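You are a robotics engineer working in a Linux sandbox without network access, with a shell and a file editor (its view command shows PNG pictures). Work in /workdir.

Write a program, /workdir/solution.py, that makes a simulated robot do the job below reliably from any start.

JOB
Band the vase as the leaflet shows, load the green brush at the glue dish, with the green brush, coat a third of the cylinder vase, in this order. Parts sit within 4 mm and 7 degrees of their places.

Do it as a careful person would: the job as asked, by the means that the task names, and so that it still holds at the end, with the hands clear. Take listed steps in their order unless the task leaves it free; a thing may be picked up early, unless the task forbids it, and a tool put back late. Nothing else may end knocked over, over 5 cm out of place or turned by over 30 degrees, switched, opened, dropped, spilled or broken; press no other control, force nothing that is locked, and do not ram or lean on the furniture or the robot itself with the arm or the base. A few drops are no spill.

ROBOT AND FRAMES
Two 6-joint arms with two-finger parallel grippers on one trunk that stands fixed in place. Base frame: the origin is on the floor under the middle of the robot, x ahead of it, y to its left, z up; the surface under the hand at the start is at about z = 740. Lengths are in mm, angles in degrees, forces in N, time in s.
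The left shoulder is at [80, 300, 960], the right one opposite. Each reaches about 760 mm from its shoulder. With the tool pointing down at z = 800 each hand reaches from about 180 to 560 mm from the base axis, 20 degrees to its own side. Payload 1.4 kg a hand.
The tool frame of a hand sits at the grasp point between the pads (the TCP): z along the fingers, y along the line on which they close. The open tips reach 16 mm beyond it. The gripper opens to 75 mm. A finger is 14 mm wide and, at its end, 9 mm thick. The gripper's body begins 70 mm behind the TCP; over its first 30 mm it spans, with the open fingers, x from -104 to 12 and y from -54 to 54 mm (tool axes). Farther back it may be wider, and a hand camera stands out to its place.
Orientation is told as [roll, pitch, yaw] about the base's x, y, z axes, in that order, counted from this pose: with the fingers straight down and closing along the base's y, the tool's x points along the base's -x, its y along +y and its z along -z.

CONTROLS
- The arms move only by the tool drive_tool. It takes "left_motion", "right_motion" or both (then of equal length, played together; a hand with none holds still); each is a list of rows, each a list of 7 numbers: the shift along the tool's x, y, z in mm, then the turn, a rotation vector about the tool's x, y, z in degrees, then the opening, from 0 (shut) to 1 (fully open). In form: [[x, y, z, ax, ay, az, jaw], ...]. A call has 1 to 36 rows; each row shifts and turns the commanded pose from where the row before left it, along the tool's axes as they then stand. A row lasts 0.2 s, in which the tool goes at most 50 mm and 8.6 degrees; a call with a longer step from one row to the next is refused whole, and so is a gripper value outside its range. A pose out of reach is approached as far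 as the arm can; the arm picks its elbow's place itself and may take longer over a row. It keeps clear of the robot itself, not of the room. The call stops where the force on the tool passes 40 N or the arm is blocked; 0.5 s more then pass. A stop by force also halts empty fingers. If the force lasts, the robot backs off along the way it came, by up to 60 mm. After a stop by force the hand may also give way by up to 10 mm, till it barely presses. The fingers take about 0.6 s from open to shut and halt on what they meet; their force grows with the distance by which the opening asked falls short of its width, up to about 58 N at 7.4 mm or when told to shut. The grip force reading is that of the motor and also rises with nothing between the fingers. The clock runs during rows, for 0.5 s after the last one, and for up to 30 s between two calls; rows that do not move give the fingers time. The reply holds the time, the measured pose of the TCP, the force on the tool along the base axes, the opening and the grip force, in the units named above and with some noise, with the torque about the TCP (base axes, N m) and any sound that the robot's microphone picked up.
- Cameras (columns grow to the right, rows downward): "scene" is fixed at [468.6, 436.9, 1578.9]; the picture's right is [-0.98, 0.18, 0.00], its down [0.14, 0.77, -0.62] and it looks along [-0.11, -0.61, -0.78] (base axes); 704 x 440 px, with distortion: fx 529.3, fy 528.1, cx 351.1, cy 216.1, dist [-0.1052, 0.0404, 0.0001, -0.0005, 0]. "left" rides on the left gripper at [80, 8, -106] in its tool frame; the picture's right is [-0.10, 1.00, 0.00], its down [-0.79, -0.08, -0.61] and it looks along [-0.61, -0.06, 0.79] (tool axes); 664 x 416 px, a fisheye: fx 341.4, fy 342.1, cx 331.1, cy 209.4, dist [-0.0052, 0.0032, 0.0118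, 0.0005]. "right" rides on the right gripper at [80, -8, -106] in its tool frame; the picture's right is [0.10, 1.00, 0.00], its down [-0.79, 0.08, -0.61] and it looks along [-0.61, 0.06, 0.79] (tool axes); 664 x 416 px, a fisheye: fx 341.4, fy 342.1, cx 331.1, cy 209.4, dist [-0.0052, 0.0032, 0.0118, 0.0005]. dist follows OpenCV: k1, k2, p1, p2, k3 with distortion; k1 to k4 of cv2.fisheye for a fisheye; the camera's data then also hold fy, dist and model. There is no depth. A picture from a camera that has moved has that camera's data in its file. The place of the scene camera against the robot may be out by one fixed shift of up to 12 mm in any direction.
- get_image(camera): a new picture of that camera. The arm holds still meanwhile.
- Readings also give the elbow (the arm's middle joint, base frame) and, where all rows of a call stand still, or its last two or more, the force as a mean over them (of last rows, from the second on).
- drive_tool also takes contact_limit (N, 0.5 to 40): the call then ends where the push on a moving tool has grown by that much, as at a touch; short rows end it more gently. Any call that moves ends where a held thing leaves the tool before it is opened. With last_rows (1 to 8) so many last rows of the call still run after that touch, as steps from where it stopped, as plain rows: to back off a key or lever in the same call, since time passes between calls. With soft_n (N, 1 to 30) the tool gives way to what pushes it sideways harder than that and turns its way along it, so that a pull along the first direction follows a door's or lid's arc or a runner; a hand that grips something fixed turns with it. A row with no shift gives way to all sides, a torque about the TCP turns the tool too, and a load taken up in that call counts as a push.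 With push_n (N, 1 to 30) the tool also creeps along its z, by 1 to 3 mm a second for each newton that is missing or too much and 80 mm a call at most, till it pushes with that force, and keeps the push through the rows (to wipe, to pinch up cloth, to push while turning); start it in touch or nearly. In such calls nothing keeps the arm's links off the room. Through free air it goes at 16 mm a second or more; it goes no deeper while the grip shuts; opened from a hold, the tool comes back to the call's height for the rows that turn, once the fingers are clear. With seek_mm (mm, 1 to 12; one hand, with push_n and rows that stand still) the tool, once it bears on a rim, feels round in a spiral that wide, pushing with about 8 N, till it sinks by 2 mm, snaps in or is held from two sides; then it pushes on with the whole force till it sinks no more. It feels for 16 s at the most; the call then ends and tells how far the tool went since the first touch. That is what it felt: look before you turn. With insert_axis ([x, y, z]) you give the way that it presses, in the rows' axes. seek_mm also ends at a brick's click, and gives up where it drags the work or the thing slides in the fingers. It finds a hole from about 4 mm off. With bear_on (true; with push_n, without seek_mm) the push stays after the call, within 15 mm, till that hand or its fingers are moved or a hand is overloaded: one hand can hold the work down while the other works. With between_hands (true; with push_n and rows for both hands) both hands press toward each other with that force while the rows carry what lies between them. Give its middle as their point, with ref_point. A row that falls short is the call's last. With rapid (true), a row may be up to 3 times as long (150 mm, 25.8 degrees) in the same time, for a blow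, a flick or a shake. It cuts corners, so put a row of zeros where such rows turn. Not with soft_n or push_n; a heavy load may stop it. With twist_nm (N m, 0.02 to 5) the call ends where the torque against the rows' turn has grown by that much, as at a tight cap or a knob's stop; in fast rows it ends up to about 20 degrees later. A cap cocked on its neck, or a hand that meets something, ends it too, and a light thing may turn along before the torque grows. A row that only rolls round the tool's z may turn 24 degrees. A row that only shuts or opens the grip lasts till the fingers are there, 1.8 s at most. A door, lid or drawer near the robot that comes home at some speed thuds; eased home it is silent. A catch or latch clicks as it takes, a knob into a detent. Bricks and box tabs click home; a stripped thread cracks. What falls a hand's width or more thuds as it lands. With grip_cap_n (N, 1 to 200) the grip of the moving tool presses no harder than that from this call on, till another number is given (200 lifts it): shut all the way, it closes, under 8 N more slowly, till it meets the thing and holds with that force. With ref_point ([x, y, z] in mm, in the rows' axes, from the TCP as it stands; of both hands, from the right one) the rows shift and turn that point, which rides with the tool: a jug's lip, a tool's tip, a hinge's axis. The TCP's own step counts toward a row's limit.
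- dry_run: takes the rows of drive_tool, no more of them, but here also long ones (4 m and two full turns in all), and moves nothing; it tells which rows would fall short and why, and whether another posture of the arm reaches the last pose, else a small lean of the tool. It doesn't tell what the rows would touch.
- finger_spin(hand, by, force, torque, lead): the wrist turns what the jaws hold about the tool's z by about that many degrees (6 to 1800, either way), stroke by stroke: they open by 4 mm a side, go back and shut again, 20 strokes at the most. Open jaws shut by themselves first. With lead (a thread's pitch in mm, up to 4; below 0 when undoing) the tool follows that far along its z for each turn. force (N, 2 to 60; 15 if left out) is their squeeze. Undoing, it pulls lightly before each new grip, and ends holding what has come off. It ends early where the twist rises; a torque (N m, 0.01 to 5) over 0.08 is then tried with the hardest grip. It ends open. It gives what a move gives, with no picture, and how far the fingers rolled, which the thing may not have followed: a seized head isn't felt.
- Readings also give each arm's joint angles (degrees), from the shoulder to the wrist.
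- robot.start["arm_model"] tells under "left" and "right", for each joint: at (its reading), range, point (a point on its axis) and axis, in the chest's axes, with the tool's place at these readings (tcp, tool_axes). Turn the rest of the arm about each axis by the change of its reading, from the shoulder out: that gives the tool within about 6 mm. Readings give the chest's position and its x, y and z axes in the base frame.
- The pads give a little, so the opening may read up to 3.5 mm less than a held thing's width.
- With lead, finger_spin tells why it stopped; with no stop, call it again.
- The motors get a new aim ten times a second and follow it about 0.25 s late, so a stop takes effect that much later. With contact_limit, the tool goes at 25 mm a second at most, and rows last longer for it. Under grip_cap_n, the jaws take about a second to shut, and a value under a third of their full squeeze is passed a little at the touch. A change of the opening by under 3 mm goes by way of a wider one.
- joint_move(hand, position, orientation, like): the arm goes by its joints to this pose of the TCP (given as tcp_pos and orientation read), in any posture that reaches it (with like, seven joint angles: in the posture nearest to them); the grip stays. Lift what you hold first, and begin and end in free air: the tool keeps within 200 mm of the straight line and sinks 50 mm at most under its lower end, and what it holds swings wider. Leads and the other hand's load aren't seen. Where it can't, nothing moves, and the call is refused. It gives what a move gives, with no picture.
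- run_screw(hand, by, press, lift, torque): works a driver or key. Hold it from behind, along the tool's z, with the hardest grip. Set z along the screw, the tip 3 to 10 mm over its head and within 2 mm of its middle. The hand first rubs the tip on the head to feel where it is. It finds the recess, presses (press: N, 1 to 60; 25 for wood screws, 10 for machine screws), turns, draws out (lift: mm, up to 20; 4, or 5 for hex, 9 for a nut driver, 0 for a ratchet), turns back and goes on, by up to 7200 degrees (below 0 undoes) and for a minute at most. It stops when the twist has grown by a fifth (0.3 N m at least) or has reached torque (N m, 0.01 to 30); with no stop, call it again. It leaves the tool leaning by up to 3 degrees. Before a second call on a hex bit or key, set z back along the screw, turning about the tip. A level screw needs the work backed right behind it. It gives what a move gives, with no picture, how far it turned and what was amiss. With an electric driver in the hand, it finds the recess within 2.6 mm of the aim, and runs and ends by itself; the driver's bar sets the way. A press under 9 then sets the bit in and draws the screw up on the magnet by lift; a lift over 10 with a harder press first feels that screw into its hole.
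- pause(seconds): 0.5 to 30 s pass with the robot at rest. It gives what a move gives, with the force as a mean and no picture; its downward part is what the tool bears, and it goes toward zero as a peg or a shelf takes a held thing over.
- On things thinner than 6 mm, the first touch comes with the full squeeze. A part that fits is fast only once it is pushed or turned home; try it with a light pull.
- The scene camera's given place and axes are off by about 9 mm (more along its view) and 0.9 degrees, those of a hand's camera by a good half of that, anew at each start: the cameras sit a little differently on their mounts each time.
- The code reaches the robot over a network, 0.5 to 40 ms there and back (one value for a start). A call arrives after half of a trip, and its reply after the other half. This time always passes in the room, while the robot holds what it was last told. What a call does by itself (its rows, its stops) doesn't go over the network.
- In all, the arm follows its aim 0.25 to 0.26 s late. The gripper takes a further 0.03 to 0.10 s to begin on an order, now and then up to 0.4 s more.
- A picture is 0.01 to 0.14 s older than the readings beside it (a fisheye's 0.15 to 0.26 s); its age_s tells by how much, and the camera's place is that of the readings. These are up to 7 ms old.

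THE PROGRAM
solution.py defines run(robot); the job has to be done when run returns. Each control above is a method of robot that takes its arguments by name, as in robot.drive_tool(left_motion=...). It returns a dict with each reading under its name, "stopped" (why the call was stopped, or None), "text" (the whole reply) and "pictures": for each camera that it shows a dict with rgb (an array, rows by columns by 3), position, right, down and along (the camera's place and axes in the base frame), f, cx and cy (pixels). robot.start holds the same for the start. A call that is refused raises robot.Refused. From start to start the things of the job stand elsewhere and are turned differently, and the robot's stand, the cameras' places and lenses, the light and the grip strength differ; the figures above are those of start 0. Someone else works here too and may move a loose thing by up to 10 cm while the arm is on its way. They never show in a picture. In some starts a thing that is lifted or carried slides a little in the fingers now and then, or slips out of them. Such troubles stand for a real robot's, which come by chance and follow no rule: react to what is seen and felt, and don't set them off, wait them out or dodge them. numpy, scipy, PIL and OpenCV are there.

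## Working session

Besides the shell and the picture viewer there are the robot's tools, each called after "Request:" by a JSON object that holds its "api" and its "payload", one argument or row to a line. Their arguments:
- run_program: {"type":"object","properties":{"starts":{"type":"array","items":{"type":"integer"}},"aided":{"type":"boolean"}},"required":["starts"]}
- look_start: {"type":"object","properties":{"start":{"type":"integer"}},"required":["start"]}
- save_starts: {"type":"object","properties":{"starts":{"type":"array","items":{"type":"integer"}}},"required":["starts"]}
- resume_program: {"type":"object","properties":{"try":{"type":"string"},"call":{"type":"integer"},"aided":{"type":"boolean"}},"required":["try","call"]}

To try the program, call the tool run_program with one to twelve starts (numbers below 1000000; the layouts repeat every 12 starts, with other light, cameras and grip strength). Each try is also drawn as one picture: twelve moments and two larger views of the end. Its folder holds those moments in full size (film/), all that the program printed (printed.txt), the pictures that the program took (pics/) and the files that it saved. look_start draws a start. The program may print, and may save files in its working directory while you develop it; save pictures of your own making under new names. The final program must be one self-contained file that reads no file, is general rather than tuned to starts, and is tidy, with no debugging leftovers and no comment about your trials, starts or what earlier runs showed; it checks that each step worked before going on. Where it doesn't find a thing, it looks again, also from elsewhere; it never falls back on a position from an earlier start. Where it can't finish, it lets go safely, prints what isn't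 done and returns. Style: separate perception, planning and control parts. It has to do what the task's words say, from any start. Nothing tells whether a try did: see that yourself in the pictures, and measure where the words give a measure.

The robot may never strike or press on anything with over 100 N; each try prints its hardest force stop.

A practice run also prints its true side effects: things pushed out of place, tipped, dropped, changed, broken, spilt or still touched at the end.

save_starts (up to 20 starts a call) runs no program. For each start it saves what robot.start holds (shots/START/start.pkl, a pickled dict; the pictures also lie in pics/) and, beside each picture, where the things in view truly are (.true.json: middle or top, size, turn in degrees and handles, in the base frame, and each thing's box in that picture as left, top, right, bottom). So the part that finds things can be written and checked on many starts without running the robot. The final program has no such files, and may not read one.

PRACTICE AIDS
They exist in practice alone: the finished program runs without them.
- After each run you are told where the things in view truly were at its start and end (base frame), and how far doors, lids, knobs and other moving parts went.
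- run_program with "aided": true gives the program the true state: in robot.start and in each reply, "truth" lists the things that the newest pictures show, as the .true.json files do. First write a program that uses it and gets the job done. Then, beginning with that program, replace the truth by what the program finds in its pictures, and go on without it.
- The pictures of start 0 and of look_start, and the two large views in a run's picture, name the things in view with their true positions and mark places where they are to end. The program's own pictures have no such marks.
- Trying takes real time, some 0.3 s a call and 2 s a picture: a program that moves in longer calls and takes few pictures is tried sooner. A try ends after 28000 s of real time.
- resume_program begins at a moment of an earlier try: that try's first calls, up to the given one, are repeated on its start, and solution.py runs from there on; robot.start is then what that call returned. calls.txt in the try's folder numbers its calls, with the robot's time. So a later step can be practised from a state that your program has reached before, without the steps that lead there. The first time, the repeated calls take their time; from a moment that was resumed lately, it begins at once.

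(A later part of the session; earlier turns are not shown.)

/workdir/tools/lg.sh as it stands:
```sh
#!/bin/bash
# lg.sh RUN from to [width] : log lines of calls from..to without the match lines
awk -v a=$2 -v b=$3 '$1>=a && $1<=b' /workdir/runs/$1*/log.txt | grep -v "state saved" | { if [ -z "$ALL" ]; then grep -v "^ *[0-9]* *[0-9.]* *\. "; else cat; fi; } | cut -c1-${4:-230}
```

```bash
cd /workdir && ALL=1 tools/lg.sh 033_start62 14 62 200
```

```text
  14   25.5  look scene V5
  14   25.5   find_board = <500.0,-88.0,748.0 t0.0 y-80> cpu1.2
  14   25.5  settle_board Calibration (V1 V2 V3 V4 V5) = None <481.4,-94.9,748.0 t0.0 y-90> cpu1.9
  14   25.5   search = (M(<692.9,23.8,742.3 t0.5 y-87> s0.49 n526) M(<693.1,23.8,742.1 t0.6 y-87> s0.48 n526) M(<699.5,22.3,740.8 t0.2 y-85> s0.33 n526) M(<691.1,65.4,742.1 t0.6 y-87> s0.31 n493)) cpu
  14   25.5   search = (M(<579.7,-48.3,749.7 t1.4 y0> s0.59 n424) M(<579.5,-45.5,749.9 t1.9 y-0> s0.56 n419) M(<856.4,433.7,746.1 t5.2 y-0> s0.24 n256) M(<386.6,-171.7,749.9 t2.1 y0> s0.18 n426)) cpu4
  14   25.5   search = (M(<573.3,91.6,750.7 t0.6 y0> s0.53 n373) M(<245.5,-532.7,737.7 t0.6 y0> s0.25 n240) M(<724.3,267.3,740.0 t4.4 y0> s0.19 n440) M(<389.9,-27.5,746.9 t1.8 y-0> s0.13 n515)) cpu4.5
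  14   25.5   search = (M(<411.1,-244.7,747.9 t4.2 y-0> s0.45 n363) M(<515.4,-208.5,741.5 t3.6 y0> s0.26 n480) M(<509.8,-202.4,747.4 t11.7 y1> s0.22 n462) M(<548.5,-222.9,748.7 t10.9 y-1> s0.20 n521))
  14   25.5   search = (M(<514.1,-209.0,748.8 t1.2 y0> s0.55 n462) M(<507.7,-214.0,750.0 t14.7 y-1> s0.27 n466) M(<410.8,-248.1,748.2 t1.2 y0> s0.26 n353) M(<557.7,-211.9,744.3 t14.8 y-1> s0.19 n570))
  14   25.5   search = (M(<401.0,-83.4,772.4 t2.5 y-90> s0.66 n443) M(<401.0,-83.4,772.4 t2.3 y-90> s0.65 n445) M(<401.0,-83.5,772.5 t2.7 y-90> s0.65 n445) M(<402.0,-93.5,769.3 t10.8 y-88> s0.43 n447)
  14   25.5   . (V1 V2 V3 V4 V5) brush M(<401.0,-83.4,772.5 t3.2 y-90> s0.65 n445)
  14   25.5   search = (M(<485.4,262.2,739.6 t0.5 y71> s0.73 n209) M(<489.5,260.9,739.4 t0.4 y71> s0.51 n212) M(<478.1,264.9,739.3 t0.4 y71> s0.50 n199) M(<368.0,-179.9,746.7 t0.2 y-7> s0.27 n201)) cp
  14   25.5   confirm (V1 V2 V3 V4 V5) glue dish = True <485.4,262.2,739.6 t0.5 y71>
  14   25.5   confirm (V1 V2 V3 V4 V5) brush = True <401.0,-83.4,772.4 t3.7 y-90>
  14   25.5   confirm (V1 V2 V3 V4 V5) pedestal = True <579.9,-48.0,749.6 t1.0 y0>
  14   25.5   confirm (V1 V2 V3 V4 V5) lipped band = True <514.3,-209.1,748.7 t0.6 y0>
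  14   25.5   confirm (V1 V2 V3 V4 V5) vase = True <573.1,91.5,750.5 t0.4 y0>
  14   25.5   confirm (V1 V2 V3 V4 V5) wide band = True <411.2,-244.6,747.9 t4.4 y-0>
  14   25.5  find (V1 V2 V3 V4 V5) (leaflet pedestal vase wide band lipped band brush glue dish) = None {leaflet:<692.9,23.8,740.0 t0.0 y-87> glue dish:<485.4,262.2,739.6 t0.5 y71> brush:<401.0,-83.4,
  14   25.5 > move pedestal
  14   25.5  plan_grasp = Grasp(right tilt35 [32.14  0.   51.61] off60 open75)
  14   25.5  > take pedestal Grasp(right tilt35 [32.14  0.   51.61] off60 open75)
  14   25.5   > close_on pedestal Grasp(right tilt35 [32.14  0.   51.61] off60 open75)
  15   56.5    grip Arm 75.00 = None 75.20
  16   60.1    go right <545.9,-59.7,860.1 t34.1 y-160> = None err [-3.48 -1.69 -1.5  -0.29  0.86 -0.15] q [27. 43. 77. 26. 93.  2.]
  17   60.1    look right V6
  17   60.1    confirm (V6) pedestal None = True <582.6,-46.8,747.6 t0.4 y0>
  18   62.2    slide right <562.4,-54.3,835.5 t34.6 y-160> 60 = None err [-1.63 -1.15 -0.92 -0.05  0.3   0.05] q [26. 48. 74. 23. 92.  2.]
  19   62.2    look right V7
  19   62.2    confirm (V7) pedestal None = True <582.3,-47.3,747.7 t0.7 y-0>
  20   64.7    slide right <579.8,-47.9,808.5 t34.3 y-160> 40.00 = None err [ 1.05  0.76 -0.66  0.09 -0.46  0.19] q [26. 56. 67. 22. 92.  1.]
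  21   65.8    grip Arm 0 = None 61.60
  22   68.0   slide right <580.9,-47.1,842.8 t34.8 y-160> = None err [ 0.5  -0.32 -0.58  0.12 -0.3  -0.01] q [26. 53. 64. 28. 92.  1.]
  23   68.0   look right V8 glas:[579.0, -48.0, 813.0]t0 cyli:[571.0, 90.0, 820.0]t0
  23   68.0    . (V8) pedestal M(<582.1,-46.8,784.8 t1.3 y-0> s0.55 n74)
  23   68.0    . (V8) pedestal M(<582.2,-47.2,784.8 t1.3 y-0> s0.54 n74)
  23   68.0   in_hand (V8) pedestal <581.4,-47.5,842.2 t35.1 y-160> <33.2,0.0,50.1 t35.5 y-156> (2.50 1.00 2.50 1.50 4.00 1.50) = <32.3,0.6,47.5 t33.8 y-156>
  23   68.0  > set_down right (<523.2,-74.6,748.0 t0.0 y0>)
  24   71.1   go right <523.6,-74.5,827.4 t33.8 y-159> = None err [ 0.16 -1.86 -2.4  -0.17  0.13  0.01] q [27. 40. 90. 15. 92.  1.]
  25   71.1   look right V9 glas:[521.0, -78.0, 796.0]t1 cyli:[571.0, 90.0, 820.0]t0
  25   71.1    . (V9) pedestal M(<523.1,-76.7,767.7 t0.3 y0> s0.55 n74)
  25   71.1    . (V9) pedestal M(<523.1,-76.7,767.7 t0.3 y0> s0.55 n74)
  25   71.1   in_hand (V9) pedestal <523.8,-76.4,825.0 t33.7 y-159> <32.3,0.6,47.5 t33.8 y-156> (2.50 1.00 2.50 1.50 4.00 1.50) = <32.4,0.6,47.4 t33.9 y-156>
  26   73.5   slide right <523.7,-74.6,802.4 t33.9 y-159> 25 = None err [ 3.59 -0.33  6.2   0.02 -0.6   0.07] q [27. 43. 91. 12. 92.  1.]
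  26   73.5   > release right
  27   74.7    grip Arm 75.00 = None 75.10
  27   74.7   > withdraw right 80
  29   77.3   look right V10
  29   77.3   confirm (V10) pedestal None = True <527.6,-74.4,747.4 t0.6 y0>
  29   77.3 > seat vase
  30   80.9  go right <275.0,-320.0,985.0 t0.0 y180> = None err [ 1.78 -1.27  2.34 -0.08 -0.13  0.3 ] q [ -6.  -2. 106.  76.  89. -10.]
  30   80.9  plan_grasp = Grasp(right tilt45 [58.21  0.   60.21] off130 open75)
  30   80.9  > take vase Grasp(right tilt45 [58.21  0.   60.21] off130 open75)
  30   80.9   > close_on vase Grasp(right tilt45 [58.21  0.   60.21] off130 open75)
  31   82.7    grip Arm 75.00 = None 75.10
  32   86.5    go right <491.0,44.5,925.4 t45.4 y-150> = None err [-2.63 -0.77 -2.86 -0.04  0.74  0.05] q [40. 33. 84. 18. 95.  4.]
  33   86.5      (board not matched)
  33   86.5    look right V11
  33   86.5    confirm (V11) vase None = True <575.2,92.9,750.8 t0.3 y0>
  34   89.1    slide right <530.0,66.3,884.9 t45.2 y-150> 60 = None err [-2.02 -0.2  -2.47 -0.43  0.25 -0.12] q [39. 46. 72. 17. 95.  3.]
  35   89.1      (board not matched)
  35   89.1    look right V12
  35   89.1    confirm (V12) vase None = True <575.2,93.2,750.5 t0.6 y-0>
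  36   92.4    slide right <573.6,91.7,834.2 t45.5 y-150> 40.00 = None err [ 1.13  1.23  2.19  0.17 -0.18  0.14] q [38. 63. 50. 20. 94.  2.]
  37   93.7    slide right <573.6,91.7,834.2 t45.5 y-150> 20.00 = None err [ 0.81  0.84  1.95  0.11 -0.06  0.23] q [38. 63. 50. 20. 94.  2.]
  38   95.4    grip Arm 0 = None 49.20
  39   97.5   slide right <574.5,92.3,871.0 t45.6 y-150> = None err [ 4.08  2.89  4.41  0.83 -0.93  0.01] q [38. 62. 44. 26. 94.  2.]
  40   97.5   look right V13 glas:[525.0, -76.0, 780.0]t0 cyli:[575.0, 93.0, 821.0]t0
  40   97.5    . (V13) vase M(<577.6,96.1,788.1 t1.0 y0> s0.61 n38)
  40   97.5   in_hand (V13) vase <578.6,95.2,875.4 t46.8 y-150> <60.4,0.0,60.6 t45.1 y-141> (2.50 1.00 2.50 1.50 4.00 1.50) = <63.9,0.4,59.5 t46.2 y-140>
  42  102.6  go right <530.6,-73.7,920.7 t45.6 y-160> = None err [12.38  3.85 23.66  1.65 -4.29 -0.05] q [26. 26. 94. 10. 93.  1.]
  43  102.6  look right V14 glas:[525.0, -76.0, 780.0]t0 cyli:[542.0, -71.0, 885.0]t2
  43  102.6   . (V14) vase M(<545.1,-68.9,858.0 t2.7 y-10> s0.63 n38)
  43  102.6  in_hand (V14) vase <543.0,-69.9,944.3 t50.2 y-160> <63.9,0.4,59.5 t46.2 y-140> (2.50 1.00 2.50 1.50 4.00 1.50) = <64.9,0.2,57.0 t47.6 y-139>
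  43  102.6  > watch left [528.22 -74.27 811.38] (<530.6,-73.6,883.7 t47.0 y-160> <475.7,-93.9,938.3 t47.0 y-160>)
  45  106.9   look left V15
  45  106.9  watch = V15
  45  106.9  confirm (V15) pedestal None = True <525.3,-73.6,749.8 t0.5 y0>
  45  106.9  > insert right
  45  106.9   > line_up right [0. 0. 0.]
  46  106.9    look left V16 glas:[525.0, -76.0, 780.0]t0 cyli:[542.0, -71.0, 885.0]t2
  47  106.9    look right V17 glas:[525.0, -76.0, 780.0]t0 cyli:[542.0, -71.0, 885.0]t2
  47  106.9     . (V16) vase M(<547.1,-71.9,855.0 t2.4 y-10> s0.17 n75)
  47  106.9     . (V16) pedestal M(<525.1,-74.3,749.1 t0.8 y0> s0.53 n90)
  47  106.9     . (V17) vase M(<545.0,-68.9,858.0 t2.6 y-10> s0.63 n38)
  47  106.9     . (V17) pedestal M(<525.3,-73.6,749.8 t0.5 y0> s0.00 n0)
  47  106.9    measure {left:V16 right:V17} <543.0,-69.9,944.3 t50.2 y-160> 4.00 = None
  47  106.9 PRINT Setback in 'seat the vase': the vase and its seat are not both to be seen.
  47  106.9 > recover
  49  109.6  > back_out left
  49  109.6  > back_out right
  49  109.6 > seat vase
  51  113.0  go right <525.7,-71.7,922.2 t47.7 y-149> = None err [13.16  3.98 22.14  1.63 -4.24 -0.36] q [25. 24. 97.  6. 85. -8.]
  52  113.0  look right V18 glas:[525.0, -76.0, 780.0]t0 cyli:[540.0, -69.0, 885.0]t4
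  52  113.0   . (V18) vase M(<544.2,-66.7,858.2 t4.7 y-0> s0.66 n38)
  52  113.0  in_hand (V18) vase <538.9,-67.7,944.3 t52.2 y-149> <64.9,0.2,57.0 t47.6 y-139> (2.50 1.00 2.50 1.50 4.00 1.50) = <64.9,0.2,56.8 t47.6 y-139>
  52  113.0  > watch left [524.91 -73.16 813.82] (<526.0,-71.8,886.1 t47.7 y-149> <474.6,-101.1,939.9 t47.7 y-149>)
  54  115.2   look left V19
  54  115.2  watch = V19
  54  115.2  confirm (V19) pedestal None = True <527.4,-75.5,748.8 t0.5 y0>
  54  115.2  > insert right
  54  115.2   > line_up right [0. 0. 0.]
  55  115.2    look left V20 glas:[525.0, -76.0, 780.0]t0 cyli:[540.0, -69.0, 885.0]t4
  56  115.2    look right V21 glas:[525.0, -76.0, 780.0]t0 cyli:[540.0, -69.0, 885.0]t4
  56  115.2     . (V20) vase M(<552.1,-73.5,860.7 t4.4 y-0> s0.22 n77)
  56  115.2     . (V20) pedestal M(<526.3,-75.8,749.0 t0.9 y0> s0.54 n78)
  56  115.2     . (V21) vase M(<544.1,-66.7,857.0 t4.5 y-0> s0.71 n35)
  56  115.2     . (V21) pedestal M(<527.4,-75.5,748.8 t0.5 y0> s0.00 n0)
  56  115.2    measure {left:V20 right:V21} <538.8,-67.7,944.3 t52.2 y-148> 4.00 = None
  56  115.2 PRINT Setback in 'seat the vase': the vase and its seat are not both to be seen.
  56  115.2 > recover
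  58  117.8  > back_out left
  58  117.8  > back_out right
  58  117.8 > seat vase
  60  121.2  go right <528.0,-73.0,921.0 t47.5 y-139> = None err [13.34  6.75 24.13  2.24 -4.33 -0.07] q [ 23.  25.  95.   8.  76. -16.]
  61  121.2  look right V22 glas:[525.0, -76.0, 780.0]t0 cyli:[542.0, -67.0, 885.0]t4
  61  121.2   . (V22) vase M(<546.5,-65.0,857.1 t4.2 y10> s0.68 n35)
  61  121.2  in_hand (V22) vase <541.4,-66.2,945.2 t52.3 y-138> <64.9,0.2,56.8 t47.6 y-139> (2.50 1.00 2.50 1.50 4.00 1.50) = <66.8,0.2,57.6 t48.4 y-139>
  61  121.2  > watch left [527.13 -74.94 812.79] (<527.8,-73.6,887.0 t48.3 y-139> <481.8,-111.7,940.2 t48.3 y-139>)
```

```bash
cd /workdir && python tools/show.py 033_start62 /tmp/a.png 1 200 12 13 14 16 && grep -n "^3[7-9]\|^4[0-3]" runs/033_start62/calls.txt | cut -c1-200; ls runs/033_start62
```

```text
37:37 93.7 s drive_tool
38:38 95.4 s drive_tool
39:39 97.5 s drive_tool
40:40 97.6 s get_image
41:41 101.7 s drive_tool
42:42 102.6 s drive_tool
43:43 102.7 s get_image
calls.txt
film
film.png
log.txt
moves.jsonl
pics
printed.txt
shots.pkl
solution.py
state_14.pkl
state_29.pkl
state_3.pkl
state_49.pkl
state_58.pkl
state_67.pkl
state_76.pkl
state_85.pkl
```

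View /tmp/a.png

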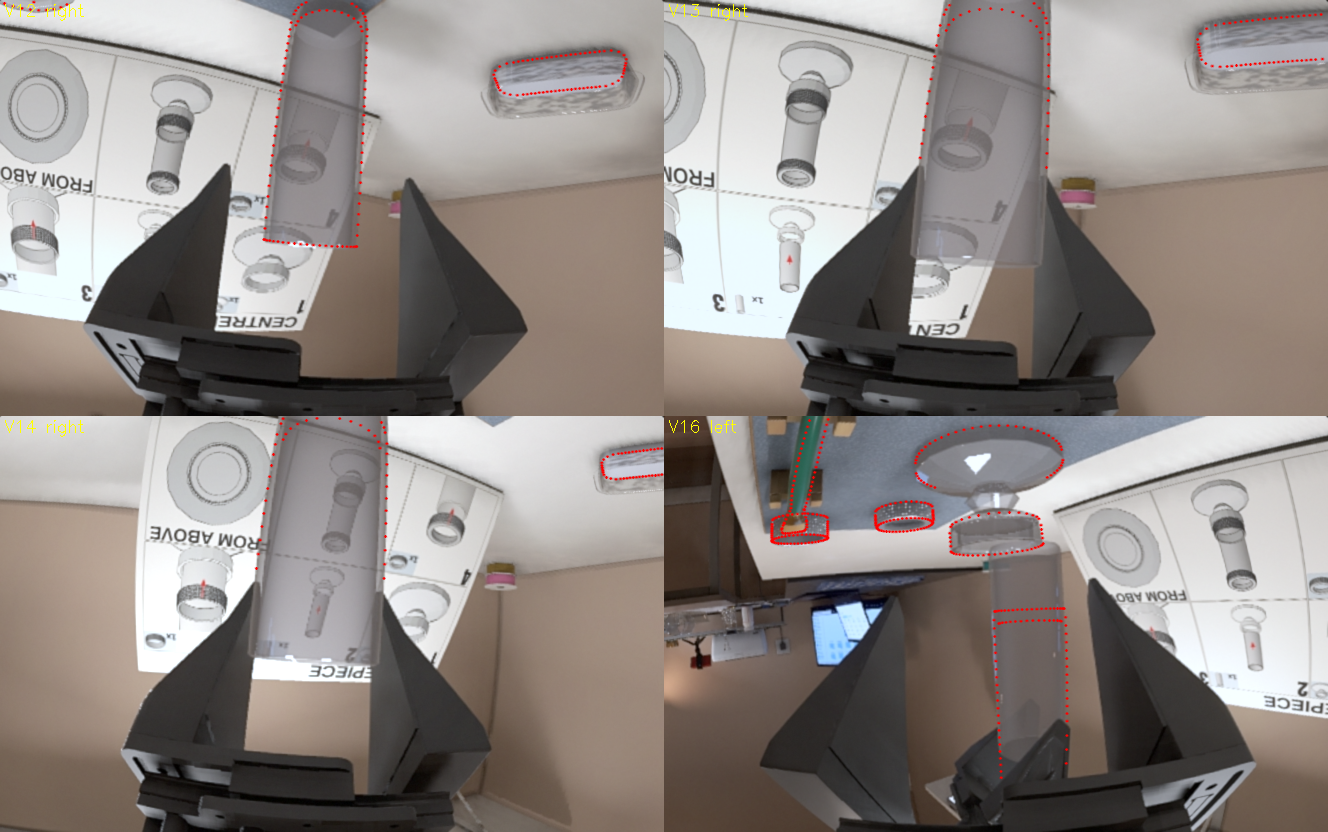

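```bash
cd /workdir && n=$(grep -n "> take_brush" runs/033_start69/log.txt | head -1 | awk '{print $2}'); tools/lg.sh 033_start69 $n 245 210 | grep -v "look \|RAW\|> park"
```

```text
 136  264.0    (board not matched)
 136  264.0  check_seat (V53 V54) lipped band = True <515.8,-108.1,931.2 t0.6 y-0>
 136  264.0 > take_brush
 137  268.5  go left <275.0,320.0,985.0 t0.0 y180> = None err [-1.46  0.49 -0.6   0.07  0.13  0.3 ] q [  4.  -1. 105.  80.  89.   8.]
 138  272.1  go right <275.0,-320.0,985.0 t0.0 y180> = None err [-0.82 -0.49  0.78 -0.08  0.91  0.06] q [ -4.  -4. 108.  75.  89.  -4.]
 138  272.1  plan_handover = (<424.6,107.9,958.4 t74.1 y-57> Grasp(left tilt90 [-13.77   0.    61.06] off70 open40)) cpu5.4
 138  272.1  > take brush Grasp(right tilt19 [ 1.89 -0.    3.35] off60 open34)
 138  272.1   > close_on brush Grasp(right tilt19 [ 1.89 -0.    3.35] off60 open34)
 139  279.1    grip Arm 34.00 = None 33.70
 140  283.3    go right <440.7,-15.3,834.1 t18.0 y-139> = None err [-1.53 -2.47 -0.75  0.01  0.28 -0.14] q [38. 42. 81. 37. 88. -3.]
 141  283.3    confirm (V55) brush None = True <453.7,-3.6,772.1 t1.1 y-139>
 142  285.3    slide right <446.4,-10.0,807.2 t18.5 y-139> 60 = None err [-0.51  0.89 -0.13 -0.06  0.18  0.06] q [39. 46. 80. 33. 88. -2.]
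 143  285.3    confirm (V56) brush None = True <453.6,-3.9,772.3 t1.3 y-139>
 144  287.7    slide right <454.2,-3.4,776.1 t18.6 y-139> 40.00 = None err [-0.12 -0.52 -0.95 -0.18 -0.05  0.05] q [39. 51. 78. 29. 88. -2.]
 145  288.8    grip Arm 0 = None 10.60
 146  290.8   slide right <454.3,-4.0,810.2 t18.6 y-139> = None err [ 1.47  1.38  2.57  0.38 -0.55 -0.05] q [39. 47. 76. 35. 88. -3.]
 147  290.8   in_hand (V57) brush <455.8,-2.6,812.8 t19.3 y-139> <1.4,-0.0,2.6 t19.0 y0> (2.50 1.00 2.50 1.50 4.00 1.50) = <0.7,-0.1,2.1 t18.3 y1>
 147  290.8  > hand_over right (Grasp(left tilt90 [-13.77   0.    61.06] off70 open40) Grasp(left tilt90 [-13.77   0.    61.06] off70 open40))
 147  290.8   plan_handover = (<424.6,107.9,958.4 t74.1 y-57> Grasp(left tilt90 [-13.77   0.    61.06] off70 open40)) cpu7.6
 148  302.9   go right <423.2,106.3,958.9 t88.4 y-31> = None err [-0.19  0.67  0.74  0.07  0.44 -0.16] q [ 50.  26. 128. -66.  78. -41.]
 149  302.9   in_hand (V58) brush <423.0,107.0,959.6 t88.3 y-32> <0.7,-0.1,2.1 t18.3 y1> (2.50 1.00 2.50 1.50 4.00 1.50) = <1.7,-0.4,5.2 t5.7 y1>
 149  302.9   > close_on brush Grasp(left tilt90 [-13.77   0.    61.06] off70 open40) arr(6, 6)
 150  304.7    grip Arm 40.00 = None 39.90
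 151  308.5    go left <366.9,163.5,1063.2 t31.4 y152> = None err [ 1.58  1.    0.29  0.39 -0.25  0.25] q [-18.   1.  88.  66. 102.  13.]
 152  308.5    confirm (V59) brush arr(6, 6) = True <423.7,107.5,957.9 t84.9 y-36>
 153  310.5    slide left <373.1,145.5,1036.0 t31.2 y152> 60 = None err [-0.48 -1.32 -0.47 -0.22  0.21 -0.26] q [-22.   2.  94.  58.  98.   8.]
 154  310.5    confirm (V60) brush arr(6, 6) = True <424.0,107.1,958.4 t85.0 y-36>
 155  312.9    slide left <389.1,132.1,1004.0 t30.7 y153> 40.00 = None err [-1.48  1.05  3.98 -0.52 -0.17  0.1 ] q [-23.   5.  97.  52.  97.   7.]
 156  314.4    slide left <389.1,132.1,1004.0 t30.7 y153> 20.00 = None err [-0.82  0.23  0.63 -0.21  0.23  0.02] q [-23.   6.  97.  52.  97.   7.]
 157  315.6    grip Arm 0 = None 6.60
 158  316.7   grip Arm 34.00 = None 33.90
 158  316.7   > withdraw right 75.00
 160  324.8   go right <275.0,-320.0,985.0 t0.0 y180> = None err [ 0.98 -1.02 -0.53  0.05 -0.42  0.76] q [ -4.  -5. 109.  73.  89.  -5.]
 161  324.8   in_hand (V61) brush <388.5,132.1,1004.0 t30.6 y153> <-14.1,0.0,61.9 t90.0 y180> (2.00 1.00 0.00 1.50 3.00 1.00) = <-11.7,0.1,62.0 t89.4 y-177>
 161  324.8 > load
 161  324.8  > examine
 164  330.9     (board not matched)
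 164  330.9   in_hand (V62) brush <301.9,51.7,1065.5 t60.1 y144> <-11.7,0.1,62.0 t89.4 y-177> (3.00 0.30 5.00 0.30 4.00 1.00) = <-13.9,0.2,66.1 t89.5 y-178>
 164  330.9   bristle_tint = -0.82
 165  334.6   go right <275.0,-320.0,985.0 t0.0 y180> = None err [ 0.6   1.45  0.24  0.4  -0.32  0.06] q [ -3.  -5. 109.  74.  89.  -4.]
 166  334.6   in_hand (V63) brush <301.9,51.6,1065.6 t60.1 y144> <-13.9,0.2,66.1 t89.5 y-178> (2.00 1.00 0.00 1.50 3.00 1.00) = <-13.0,0.0,66.2 t89.1 y-176>
 166  334.6  examine = -0.82
 166  334.6  > dip 1
 166  334.6   plan_dip = <-9.4,-27.2,11.3 t22.0 y-109>
 167  339.3   go left <613.6,183.6,859.5 t58.0 y168> = None err [-1.91  1.51 -5.01  0.55  0.47  0.29] q [-12.  39. 100. -13.  88.   4.]
 168  339.3   confirm (V64) glue dish None = True <742.8,158.5,739.7 t0.6 y98>
 168  339.3   in_hand (V64) brush <611.4,185.2,854.5 t57.5 y168> <-13.0,0.0,66.2 t89.1 y-176> (2.00 1.00 0.00 1.50 3.00 1.00) = <-12.8,-0.9,66.1 t88.9 y-175>
 169  342.0   slide left (<612.4,183.8,848.4 t57.8 y169> <612.4,183.8,813.4 t57.8 y169>) 40 = None err [ 0.65 -0.5   0.4  -0.14 -0.02 -0.2 ] q [-12.  45. 101. -21.  87.   3.]
 171  345.7   slide left <612.4,183.8,859.4 t57.8 y169> 50 = None err [ 3.41 -0.89  6.95 -0.24 -1.13 -0.07] q [-12.  38. 100. -14.  87.   3.]
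 171  345.7  > examine
 174  352.9     (board not matched)
 176  355.9   in_hand (V66) brush <298.6,53.2,1071.9 t60.0 y145> <-12.8,-0.9,66.1 t88.9 y-175> (3.00 0.30 5.00 0.30 4.00 1.00) = <-13.8,-1.1,72.7 t88.8 y-174>
 176  355.9   bristle_tint = 0.05
 177  359.7   go right <275.0,-320.0,985.0 t0.0 y180> = None err [-2.03  0.37 -0.98  0.05  0.43  0.07] q [ -3.  -5. 109.  74.  89.  -4.]
 178  359.7   in_hand (V67) brush <298.5,53.2,1071.8 t60.0 y145> <-13.8,-1.1,72.7 t88.8 y-174> (2.00 1.00 0.00 1.50 3.00 1.00) = <-14.7,-0.5,73.3 t88.8 y-172>
 178  359.7  examine = 0.05
 178  359.7  refill Coat 0.05 = True {share:0.00 sweeps:0 harder:0.00 to_do:() unreckoned:() strokes_left:10 dry:-0.82 full:0.05}
 178  359.7 > brush_stripe
 178  359.7  plan_sweep = (12.00 24.00 36.00 48.00 60.00 72.00 84.00 96.00) cpu5.5
 179  369.9  go left <547.7,127.8,946.6 t73.8 y86> = None err [ 0.93  1.8  -2.07  0.72  0.24  0.39] q [ -3.  46.  68.  48. 161.  73.]
 180  369.9  confirm (V68) vase [4.  4.  3.  0.5 0.5 0. ] = True <515.4,-102.7,796.9 t0.7 y-0>
 180  369.9  in_hand (V68) brush <548.6,129.6,944.5 t73.1 y87> <-14.7,-0.5,73.3 t88.8 y-172> (2.00 1.00 0.00 1.50 3.00 1.00) = <-11.2,0.3,72.7 t87.4 y-168>
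 181  373.0  slide left (<537.7,85.1,944.1 t71.5 y87> <523.3,81.2,944.1 t71.5 y87>) 40 = None err [ 0.44  0.81  1.31  0.09 -0.12 -0.1 ] q [ -9.  37.  84.  26. 156.  57.]
 181  373.0  PRESS 12.00 -14 8 120.00 sunk 4.51 z 120.93 az 22.57
 182  376.1  slide left (<519.7,80.4,866.3 t71.5 y87>) 40 = None err [ 1.77  2.13  0.65  0.06 -0.26  0.27] q [ -9.  43.  93.  10. 156.  56.]
 182  376.1  PRESS 12.00 -14 8 42.00 sunk 5.77 z 42.59 az 25.48
 183  378.7  slide left (<538.4,84.5,866.1 t71.5 y87> <544.4,131.3,872.3 t71.5 y87>) 70 = None err [ 1.57  0.87  0.84  0.13 -0.19  0.15] q [ -3.  49.  79.  33. 159.  72.]
 183  378.7 > examine
 186  386.4    (board not matched)
 186  386.4  in_hand (V69) brush <291.3,55.2,1073.4 t59.8 y144> <-11.2,0.3,72.7 t87.4 y-168> (3.00 0.30 5.00 0.30 4.00 1.00) = <-13.0,-0.0,68.0 t87.3 y-167>
 186  386.4  bristle_tint = 0.03
 187  390.1  go right <275.0,-320.0,985.0 t0.0 y180> = None err [ 0.6  -0.27  0.64  0.15 -0.43 -0.03] q [ -4.  -5. 109.  74.  89.  -4.]
 188  390.1  in_hand (V70) brush <291.3,55.2,1073.5 t59.8 y144> <-13.0,-0.0,68.0 t87.3 y-167> (2.00 1.00 0.00 1.50 3.00 1.00) = <-14.1,-0.1,68.2 t86.9 y-164>
 188  390.1 examine = 0.03
 188  390.1 reckon Coat 0.03 = None {share:0.04 sweeps:1 harder:0.00 to_do:(24.00 36.00 48.00 60.00 72.00 84.00 96.00 108.00) unreckoned:() strokes_left:0 dry:-0.82 full:0.05}
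 188  390.1 > load
 188  390.1  > dip 1
 188  390.1   plan_dip = <-11.3,-31.8,11.3 t22.0 y-110>
 189  394.6   go left <614.4,181.3,859.0 t58.3 y169> = None err [ 0.58  1.78 -1.76  0.19  0.5   0.1 ] q [-13.  39.  99. -13.  85.   3.]
 190  394.6   confirm (V71) glue dish None = True <743.1,156.9,738.7 t0.5 y98>
 190  394.6   in_hand (V71) brush <614.8,183.1,857.0 t57.8 y169> <-14.1,-0.1,68.2 t86.9 y-164> (2.00 1.00 0.00 1.50 3.00 1.00) = <-13.0,-0.0,68.4 t86.9 y-163>
 191  397.3   slide left (<615.5,179.1,848.6 t58.4 y169> <615.5,179.1,813.6 t58.4 y169>) 40 = None err [-0.01  0.68 -0.53 -0.28  0.22  0.09] q [-13.  46. 101. -21.  85.   3.]
 193  401.0   slide left <615.5,179.1,859.6 t58.4 y169> 50 = None err [ 1.77  0.15  2.92 -0.33 -0.62  0.12] q [-13.  39.  99. -14.  84.   3.]
 193  401.0  > examine
 196  408.1     (board not matched)
 196  408.1   in_hand (V72) brush <294.8,54.2,1069.0 t61.1 y146> <-13.0,-0.0,68.4 t86.9 y-163> (3.00 0.30 5.00 0.30 4.00 1.00) = <-12.4,0.3,65.1 t87.1 y-167>
 196  408.1   bristle_tint = 0.05
 197  411.8   go right <275.0,-320.0,985.0 t0.0 y180> = None err [-0.23  0.42 -0.37  0.24  0.06 -0.23] q [ -3.  -5. 109.  74.  89.  -4.]
 198  411.8   in_hand (V73) brush <294.7,54.2,1068.9 t61.1 y146> <-12.4,0.3,65.1 t87.1 y-167> (2.00 1.00 0.00 1.50 3.00 1.00) = <-14.7,0.1,65.6 t86.8 y-162>
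 198  411.8  examine = 0.05
 198  411.8  refill Coat 0.05 = True {share:0.04 sweeps:1 harder:0.00 to_do:(24.00 36.00 48.00 60.00 72.00 84.00 96.00 108.00) unreckoned:() strokes_left:10 dry:-0.82 full:0.05}
 198  411.8 > brush_stripe
 199  416.3  go left <522.3,135.2,943.3 t72.8 y122> = None err [ 2.34  1.43 -1.48  0.49 -0.13  0.35] q [ -2.  37.  85.  30. 159.  53.]
 200  416.3  confirm (V74) vase [4.  4.  3.  0.5 0.5 0. ] = True <514.4,-106.3,794.8 t0.9 y-0>
 200  416.3  in_hand (V74) brush <524.6,136.7,941.9 t72.3 y122> <-14.7,0.1,65.6 t86.8 y-162> (2.00 1.00 0.00 1.50 3.00 1.00) = <-11.9,0.4,66.6 t88.7 y-166>
 201  419.7  slide left (<521.3,81.5,933.0 t77.1 y128> <508.5,74.1,933.0 t77.1 y128>) 40 = None err [ 0.79  0.75  1.13  0.08 -0.12  0.15] q [ -9.  35.  98.  -0. 158.  33.]
 201  419.7  PRESS 24.00 -25 8 120.00 sunk 3.27 z 120.72 az 29.88
 202  422.9  slide left (<505.0,74.7,855.3 t77.1 y128>) 40 = None err [ 6.39  0.87  6.34 -0.14 -1.75  0.44] q [ -9.  43. 102. -16. 158.  32.]
 202  422.9  PRESS 24.00 -25 8 42.00 sunk 0.86 z 49.48 az 27.36
 203  425.4  slide left (<521.9,82.6,855.0 t77.1 y128> <523.6,131.0,861.2 t77.1 y128>) 70 = None err [0.6  0.64 2.16 0.06 0.19 0.13] q [ -2.  46.  93.  10. 163.  50.]
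 203  425.4 > examine
 206  433.3    (board not matched)
 206  433.3  in_hand (V75) brush <294.6,54.7,1062.4 t65.1 y144> <-11.9,0.4,66.6 t88.7 y-166> (3.00 0.30 5.00 0.30 4.00 1.00) = <-13.2,0.2,69.5 t88.6 y-173>
 206  433.3  bristle_tint = 0.04
 207  436.9  go right <275.0,-320.0,985.0 t0.0 y180> = None err [ 0.55  1.35 -0.44  0.14 -0.33  0.07] q [ -3.  -5. 109.  74.  89.  -4.]
 208  436.9  in_hand (V76) brush <294.7,55.0,1062.4 t65.1 y144> <-13.2,0.2,69.5 t88.6 y-173> (2.00 1.00 0.00 1.50 3.00 1.00) = <-14.1,-0.3,69.5 t88.6 y-173>
 208  436.9 examine = 0.04
 208  436.9 reckon Coat 0.04 = None {share:0.06 sweeps:1 harder:0.00 to_do:(36.00 48.00 60.00 72.00 84.00 96.00 108.00 120.00) unreckoned:() strokes_left:0 dry:-0.82 full:0.05}
 208  436.9 > load
 208  436.9  > dip 1
 208  436.9   plan_dip = <-11.4,-31.8,11.3 t22.0 y-110>
 209  441.5   go left <615.0,181.8,860.4 t57.4 y168> = None err [-1.64  0.43 -1.55  0.2   0.51 -0.21] q [-12.  39.  99. -11.  87.   4.]
 210  441.5   confirm (V77) glue dish None = True <742.9,157.3,739.0 t0.3 y98>
 210  441.5   in_hand (V77) brush <613.3,182.3,859.1 t56.9 y168> <-14.1,-0.3,69.5 t88.6 y-173> (2.00 1.00 0.00 1.50 3.00 1.00) = <-14.1,-0.7,69.7 t87.5 y-167>
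 211  444.2   slide left (<614.1,180.9,848.9 t58.2 y169> <614.1,180.9,813.9 t58.2 y169>) 40 = None err [ 0.83 -1.33  0.19 -0.08 -0.07 -0.32] q [-13.  45. 101. -21.  86.   3.]
 213  447.9   slide left <614.1,180.9,859.9 t58.2 y169> 50 = None err [ 1.39 -0.51  2.2   0.04 -0.39 -0.1 ] q [-13.  39.  99. -13.  85.   3.]
 213  447.9  > examine
 216  455.1     (board not matched)
 216  455.1   in_hand (V78) brush <293.4,54.8,1069.0 t60.6 y145> <-14.1,-0.7,69.7 t87.5 y-167> (3.00 0.30 5.00 0.30 4.00 1.00) = <-12.6,-0.7,66.7 t87.6 y-168>
 216  455.1   bristle_tint = 0.03
 217  458.7   go right <275.0,-320.0,985.0 t0.0 y180> = None err [ 0.66  1.17 -0.01  0.35 -0.14  0.07] q [ -3.  -5. 109.  74.  89.  -4.]
 218  458.7   in_hand (V79) brush <293.3,54.8,1068.9 t60.5 y145> <-12.6,-0.7,66.7 t87.6 y-168> (2.00 1.00 0.00 1.50 3.00 1.00) = <-8.5,0.2,67.4 t89.3 y-175>
 218  458.7  examine = 0.03
 218  458.7  refill Coat 0.03 = True {share:0.06 sweeps:1 harder:0.00 to_do:(36.00 48.00 60.00 72.00 84.00 96.00 108.00 120.00) unreckoned:() strokes_left:10 dry:-0.82 full:0.03}
 218  458.7 > brush_stripe
 219  462.9  go left <475.1,127.1,944.9 t75.1 y108> = None err [ 1.11  0.35  1.55  0.06 -0.15  0.29] q [ -5.  19. 119. -12. 151.  34.]
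 220  462.9  confirm (V80) vase [4.  4.  3.  0.5 0.5 0. ] = True <514.9,-105.0,796.7 t0.8 y-0>
 220  462.9  in_hand (V80) brush <476.2,127.4,946.5 t75.1 y107> <-8.5,0.2,67.4 t89.3 y-175> (2.00 1.00 0.00 1.50 3.00 1.00) = <-10.9,0.6,67.6 t89.4 y-176>
 221  466.1  slide left (<484.3,81.3,937.2 t76.1 y108> <473.3,71.4,937.3 t76.1 y108>) 40 = None err [ 2.37  1.59  0.3   0.42 -0.19  0.47] q [-13.  22. 120. -23. 144.  25.]
 222  467.4  slide left (<470.8,70.5,937.4 t76.1 y108>) 40 = None err [ 2.33  2.03  0.09  0.32 -0.36  0.61] q [-13.  21. 121. -24. 144.  25.]
 222  467.4  PRESS 36.00 -25 8 120.00 sunk 2.35 z 119.56 az 41.71
 223  470.8  slide left (<469.4,71.2,859.5 t76.1 y108>) 40 = None err [ 6.45  1.37  4.95 -0.22 -1.67  0.53] q [-13.  34. 125. -42. 144.  25.]
 223  470.8  PRESS 36.00 -25 8 42.00 sunk 0.90 z 49.38 az 36.46
 224  473.3  slide left (<484.3,82.4,859.2 t76.1 y108> <475.9,130.2,865.5 t76.1 y108>) 70 = None err [-0.14 -0.35 -1.13  0.2   0.31 -0.09] q [ -4.  32. 125. -30. 152.  34.]
 224  473.3 > brush_stripe
 225  476.0  go left <427.4,115.6,943.7 t76.1 y150> = None err [ 0.4  -0.81 -0.54 -0.04 -0.23 -0.23] q [-10.   8. 139. -33. 137.  12.]
 226  476.0  confirm (V81) vase [4.  4.  3.  0.5 0.5 0. ] = True <514.2,-105.6,797.2 t0.8 y-0>
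 226  476.0  in_hand (V81) brush <427.8,114.7,943.1 t76.2 y149> <-10.9,0.6,67.6 t89.4 y-176> (2.00 1.00 0.00 1.50 3.00 1.00) = <-9.1,-0.7,67.9 t89.1 y-169>
 227  479.1  slide left (<445.3,70.5,937.6 t77.6 y153> <436.6,58.5,937.6 t77.6 y153>) 40 = None err [ 2.16  1.21  0.    0.35 -0.06  0.47] q [-19.  14. 136. -40. 128.   6.]
 228  480.4  slide left (<434.3,57.1,937.8 t77.6 y153>) 40 = None err [ 2.15  2.34 -0.57  0.05 -0.18  0.47] q [-19.  14. 137. -41. 128.   6.]
 228  480.4  PRESS 48.00 -25 8 120.00 sunk 2.80 z 119.57 az 54.48
 229  483.6  slide left (<433.2,57.4,859.9 t77.6 y153>) 40 = None err [ 6.01  3.28  3.28 -0.04 -1.11  1.3 ] q [-19.  30. 140. -62. 127.   6.]
 229  483.6  PRESS 48.00 -25 8 42.00 sunk -1.60 z 47.19 az 48.43
 230  486.2  slide left (<445.4,71.5,859.6 t77.6 y153> <427.3,116.5,865.8 t77.6 y153>) 70 = None err [-0.44  0.22 -2.23  0.1   0.42 -0.29] q [ -9.  26. 144. -57. 138.  11.]
 230  486.2 > examine
 233  493.6    (board not matched)
 233  493.6  in_hand (V82) brush <296.5,57.9,1063.6 t65.5 y144> <-9.1,-0.7,67.9 t89.1 y-169> (3.00 0.30 5.00 0.30 4.00 1.00) = <-9.8,-0.8,70.8 t89.0 y-174>
 233  493.6  bristle_tint = 0.02
 234  497.2  go right <275.0,-320.0,985.0 t0.0 y180> = None err [ 0.81 -0.07  0.86  0.25 -0.33 -0.13] q [ -4.  -5. 108.  74.  89.  -4.]
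 235  497.2  in_hand (V83) brush <296.5,57.5,1064.2 t65.6 y144> <-9.8,-0.8,70.8 t89.0 y-174> (2.00 1.00 0.00 1.50 3.00 1.00) = <-11.6,-0.2,70.6 t89.5 y-177>
 235  497.2 examine = 0.02
 235  497.2 reckon Coat 0.02 = None {share:0.08 sweeps:1 harder:0.00 to_do:(60.00 72.00 84.00 96.00 108.00 120.00 144.00 156.00) unreckoned:() strokes_left:0 dry:-0.82 full:0.03}
 235  497.2 > load
 235  497.2  > dip 1
 235  497.2   plan_dip = <-11.6,-31.7,11.3 t22.0 y-110>
 236  500.4    STOP stopped in row 9 (left hand): the held thing left the tool; the commanded pose is now the measured one
 236  500.4    SOUND (heard: thud)
 236  500.4 PRINT Setback in 'load the brush': the left arm stopped: stopped in row 9 (left hand): the held thing left the tool; the commanded pose is now the measured one.
 236  500.4 > recover
 239  503.4  grip Arm 40.00 = None 40.00
 239  503.4  > back_out left
 239  503.4  > back_out right
 239  503.4 > locate
 244  512.4  go left <275.0,320.0,985.0 t0.0 y180> = None err [-14.39   3.99   4.72   0.93   1.12   0.45] q [  5.  -3. 107.  81.  88.   8.]
```

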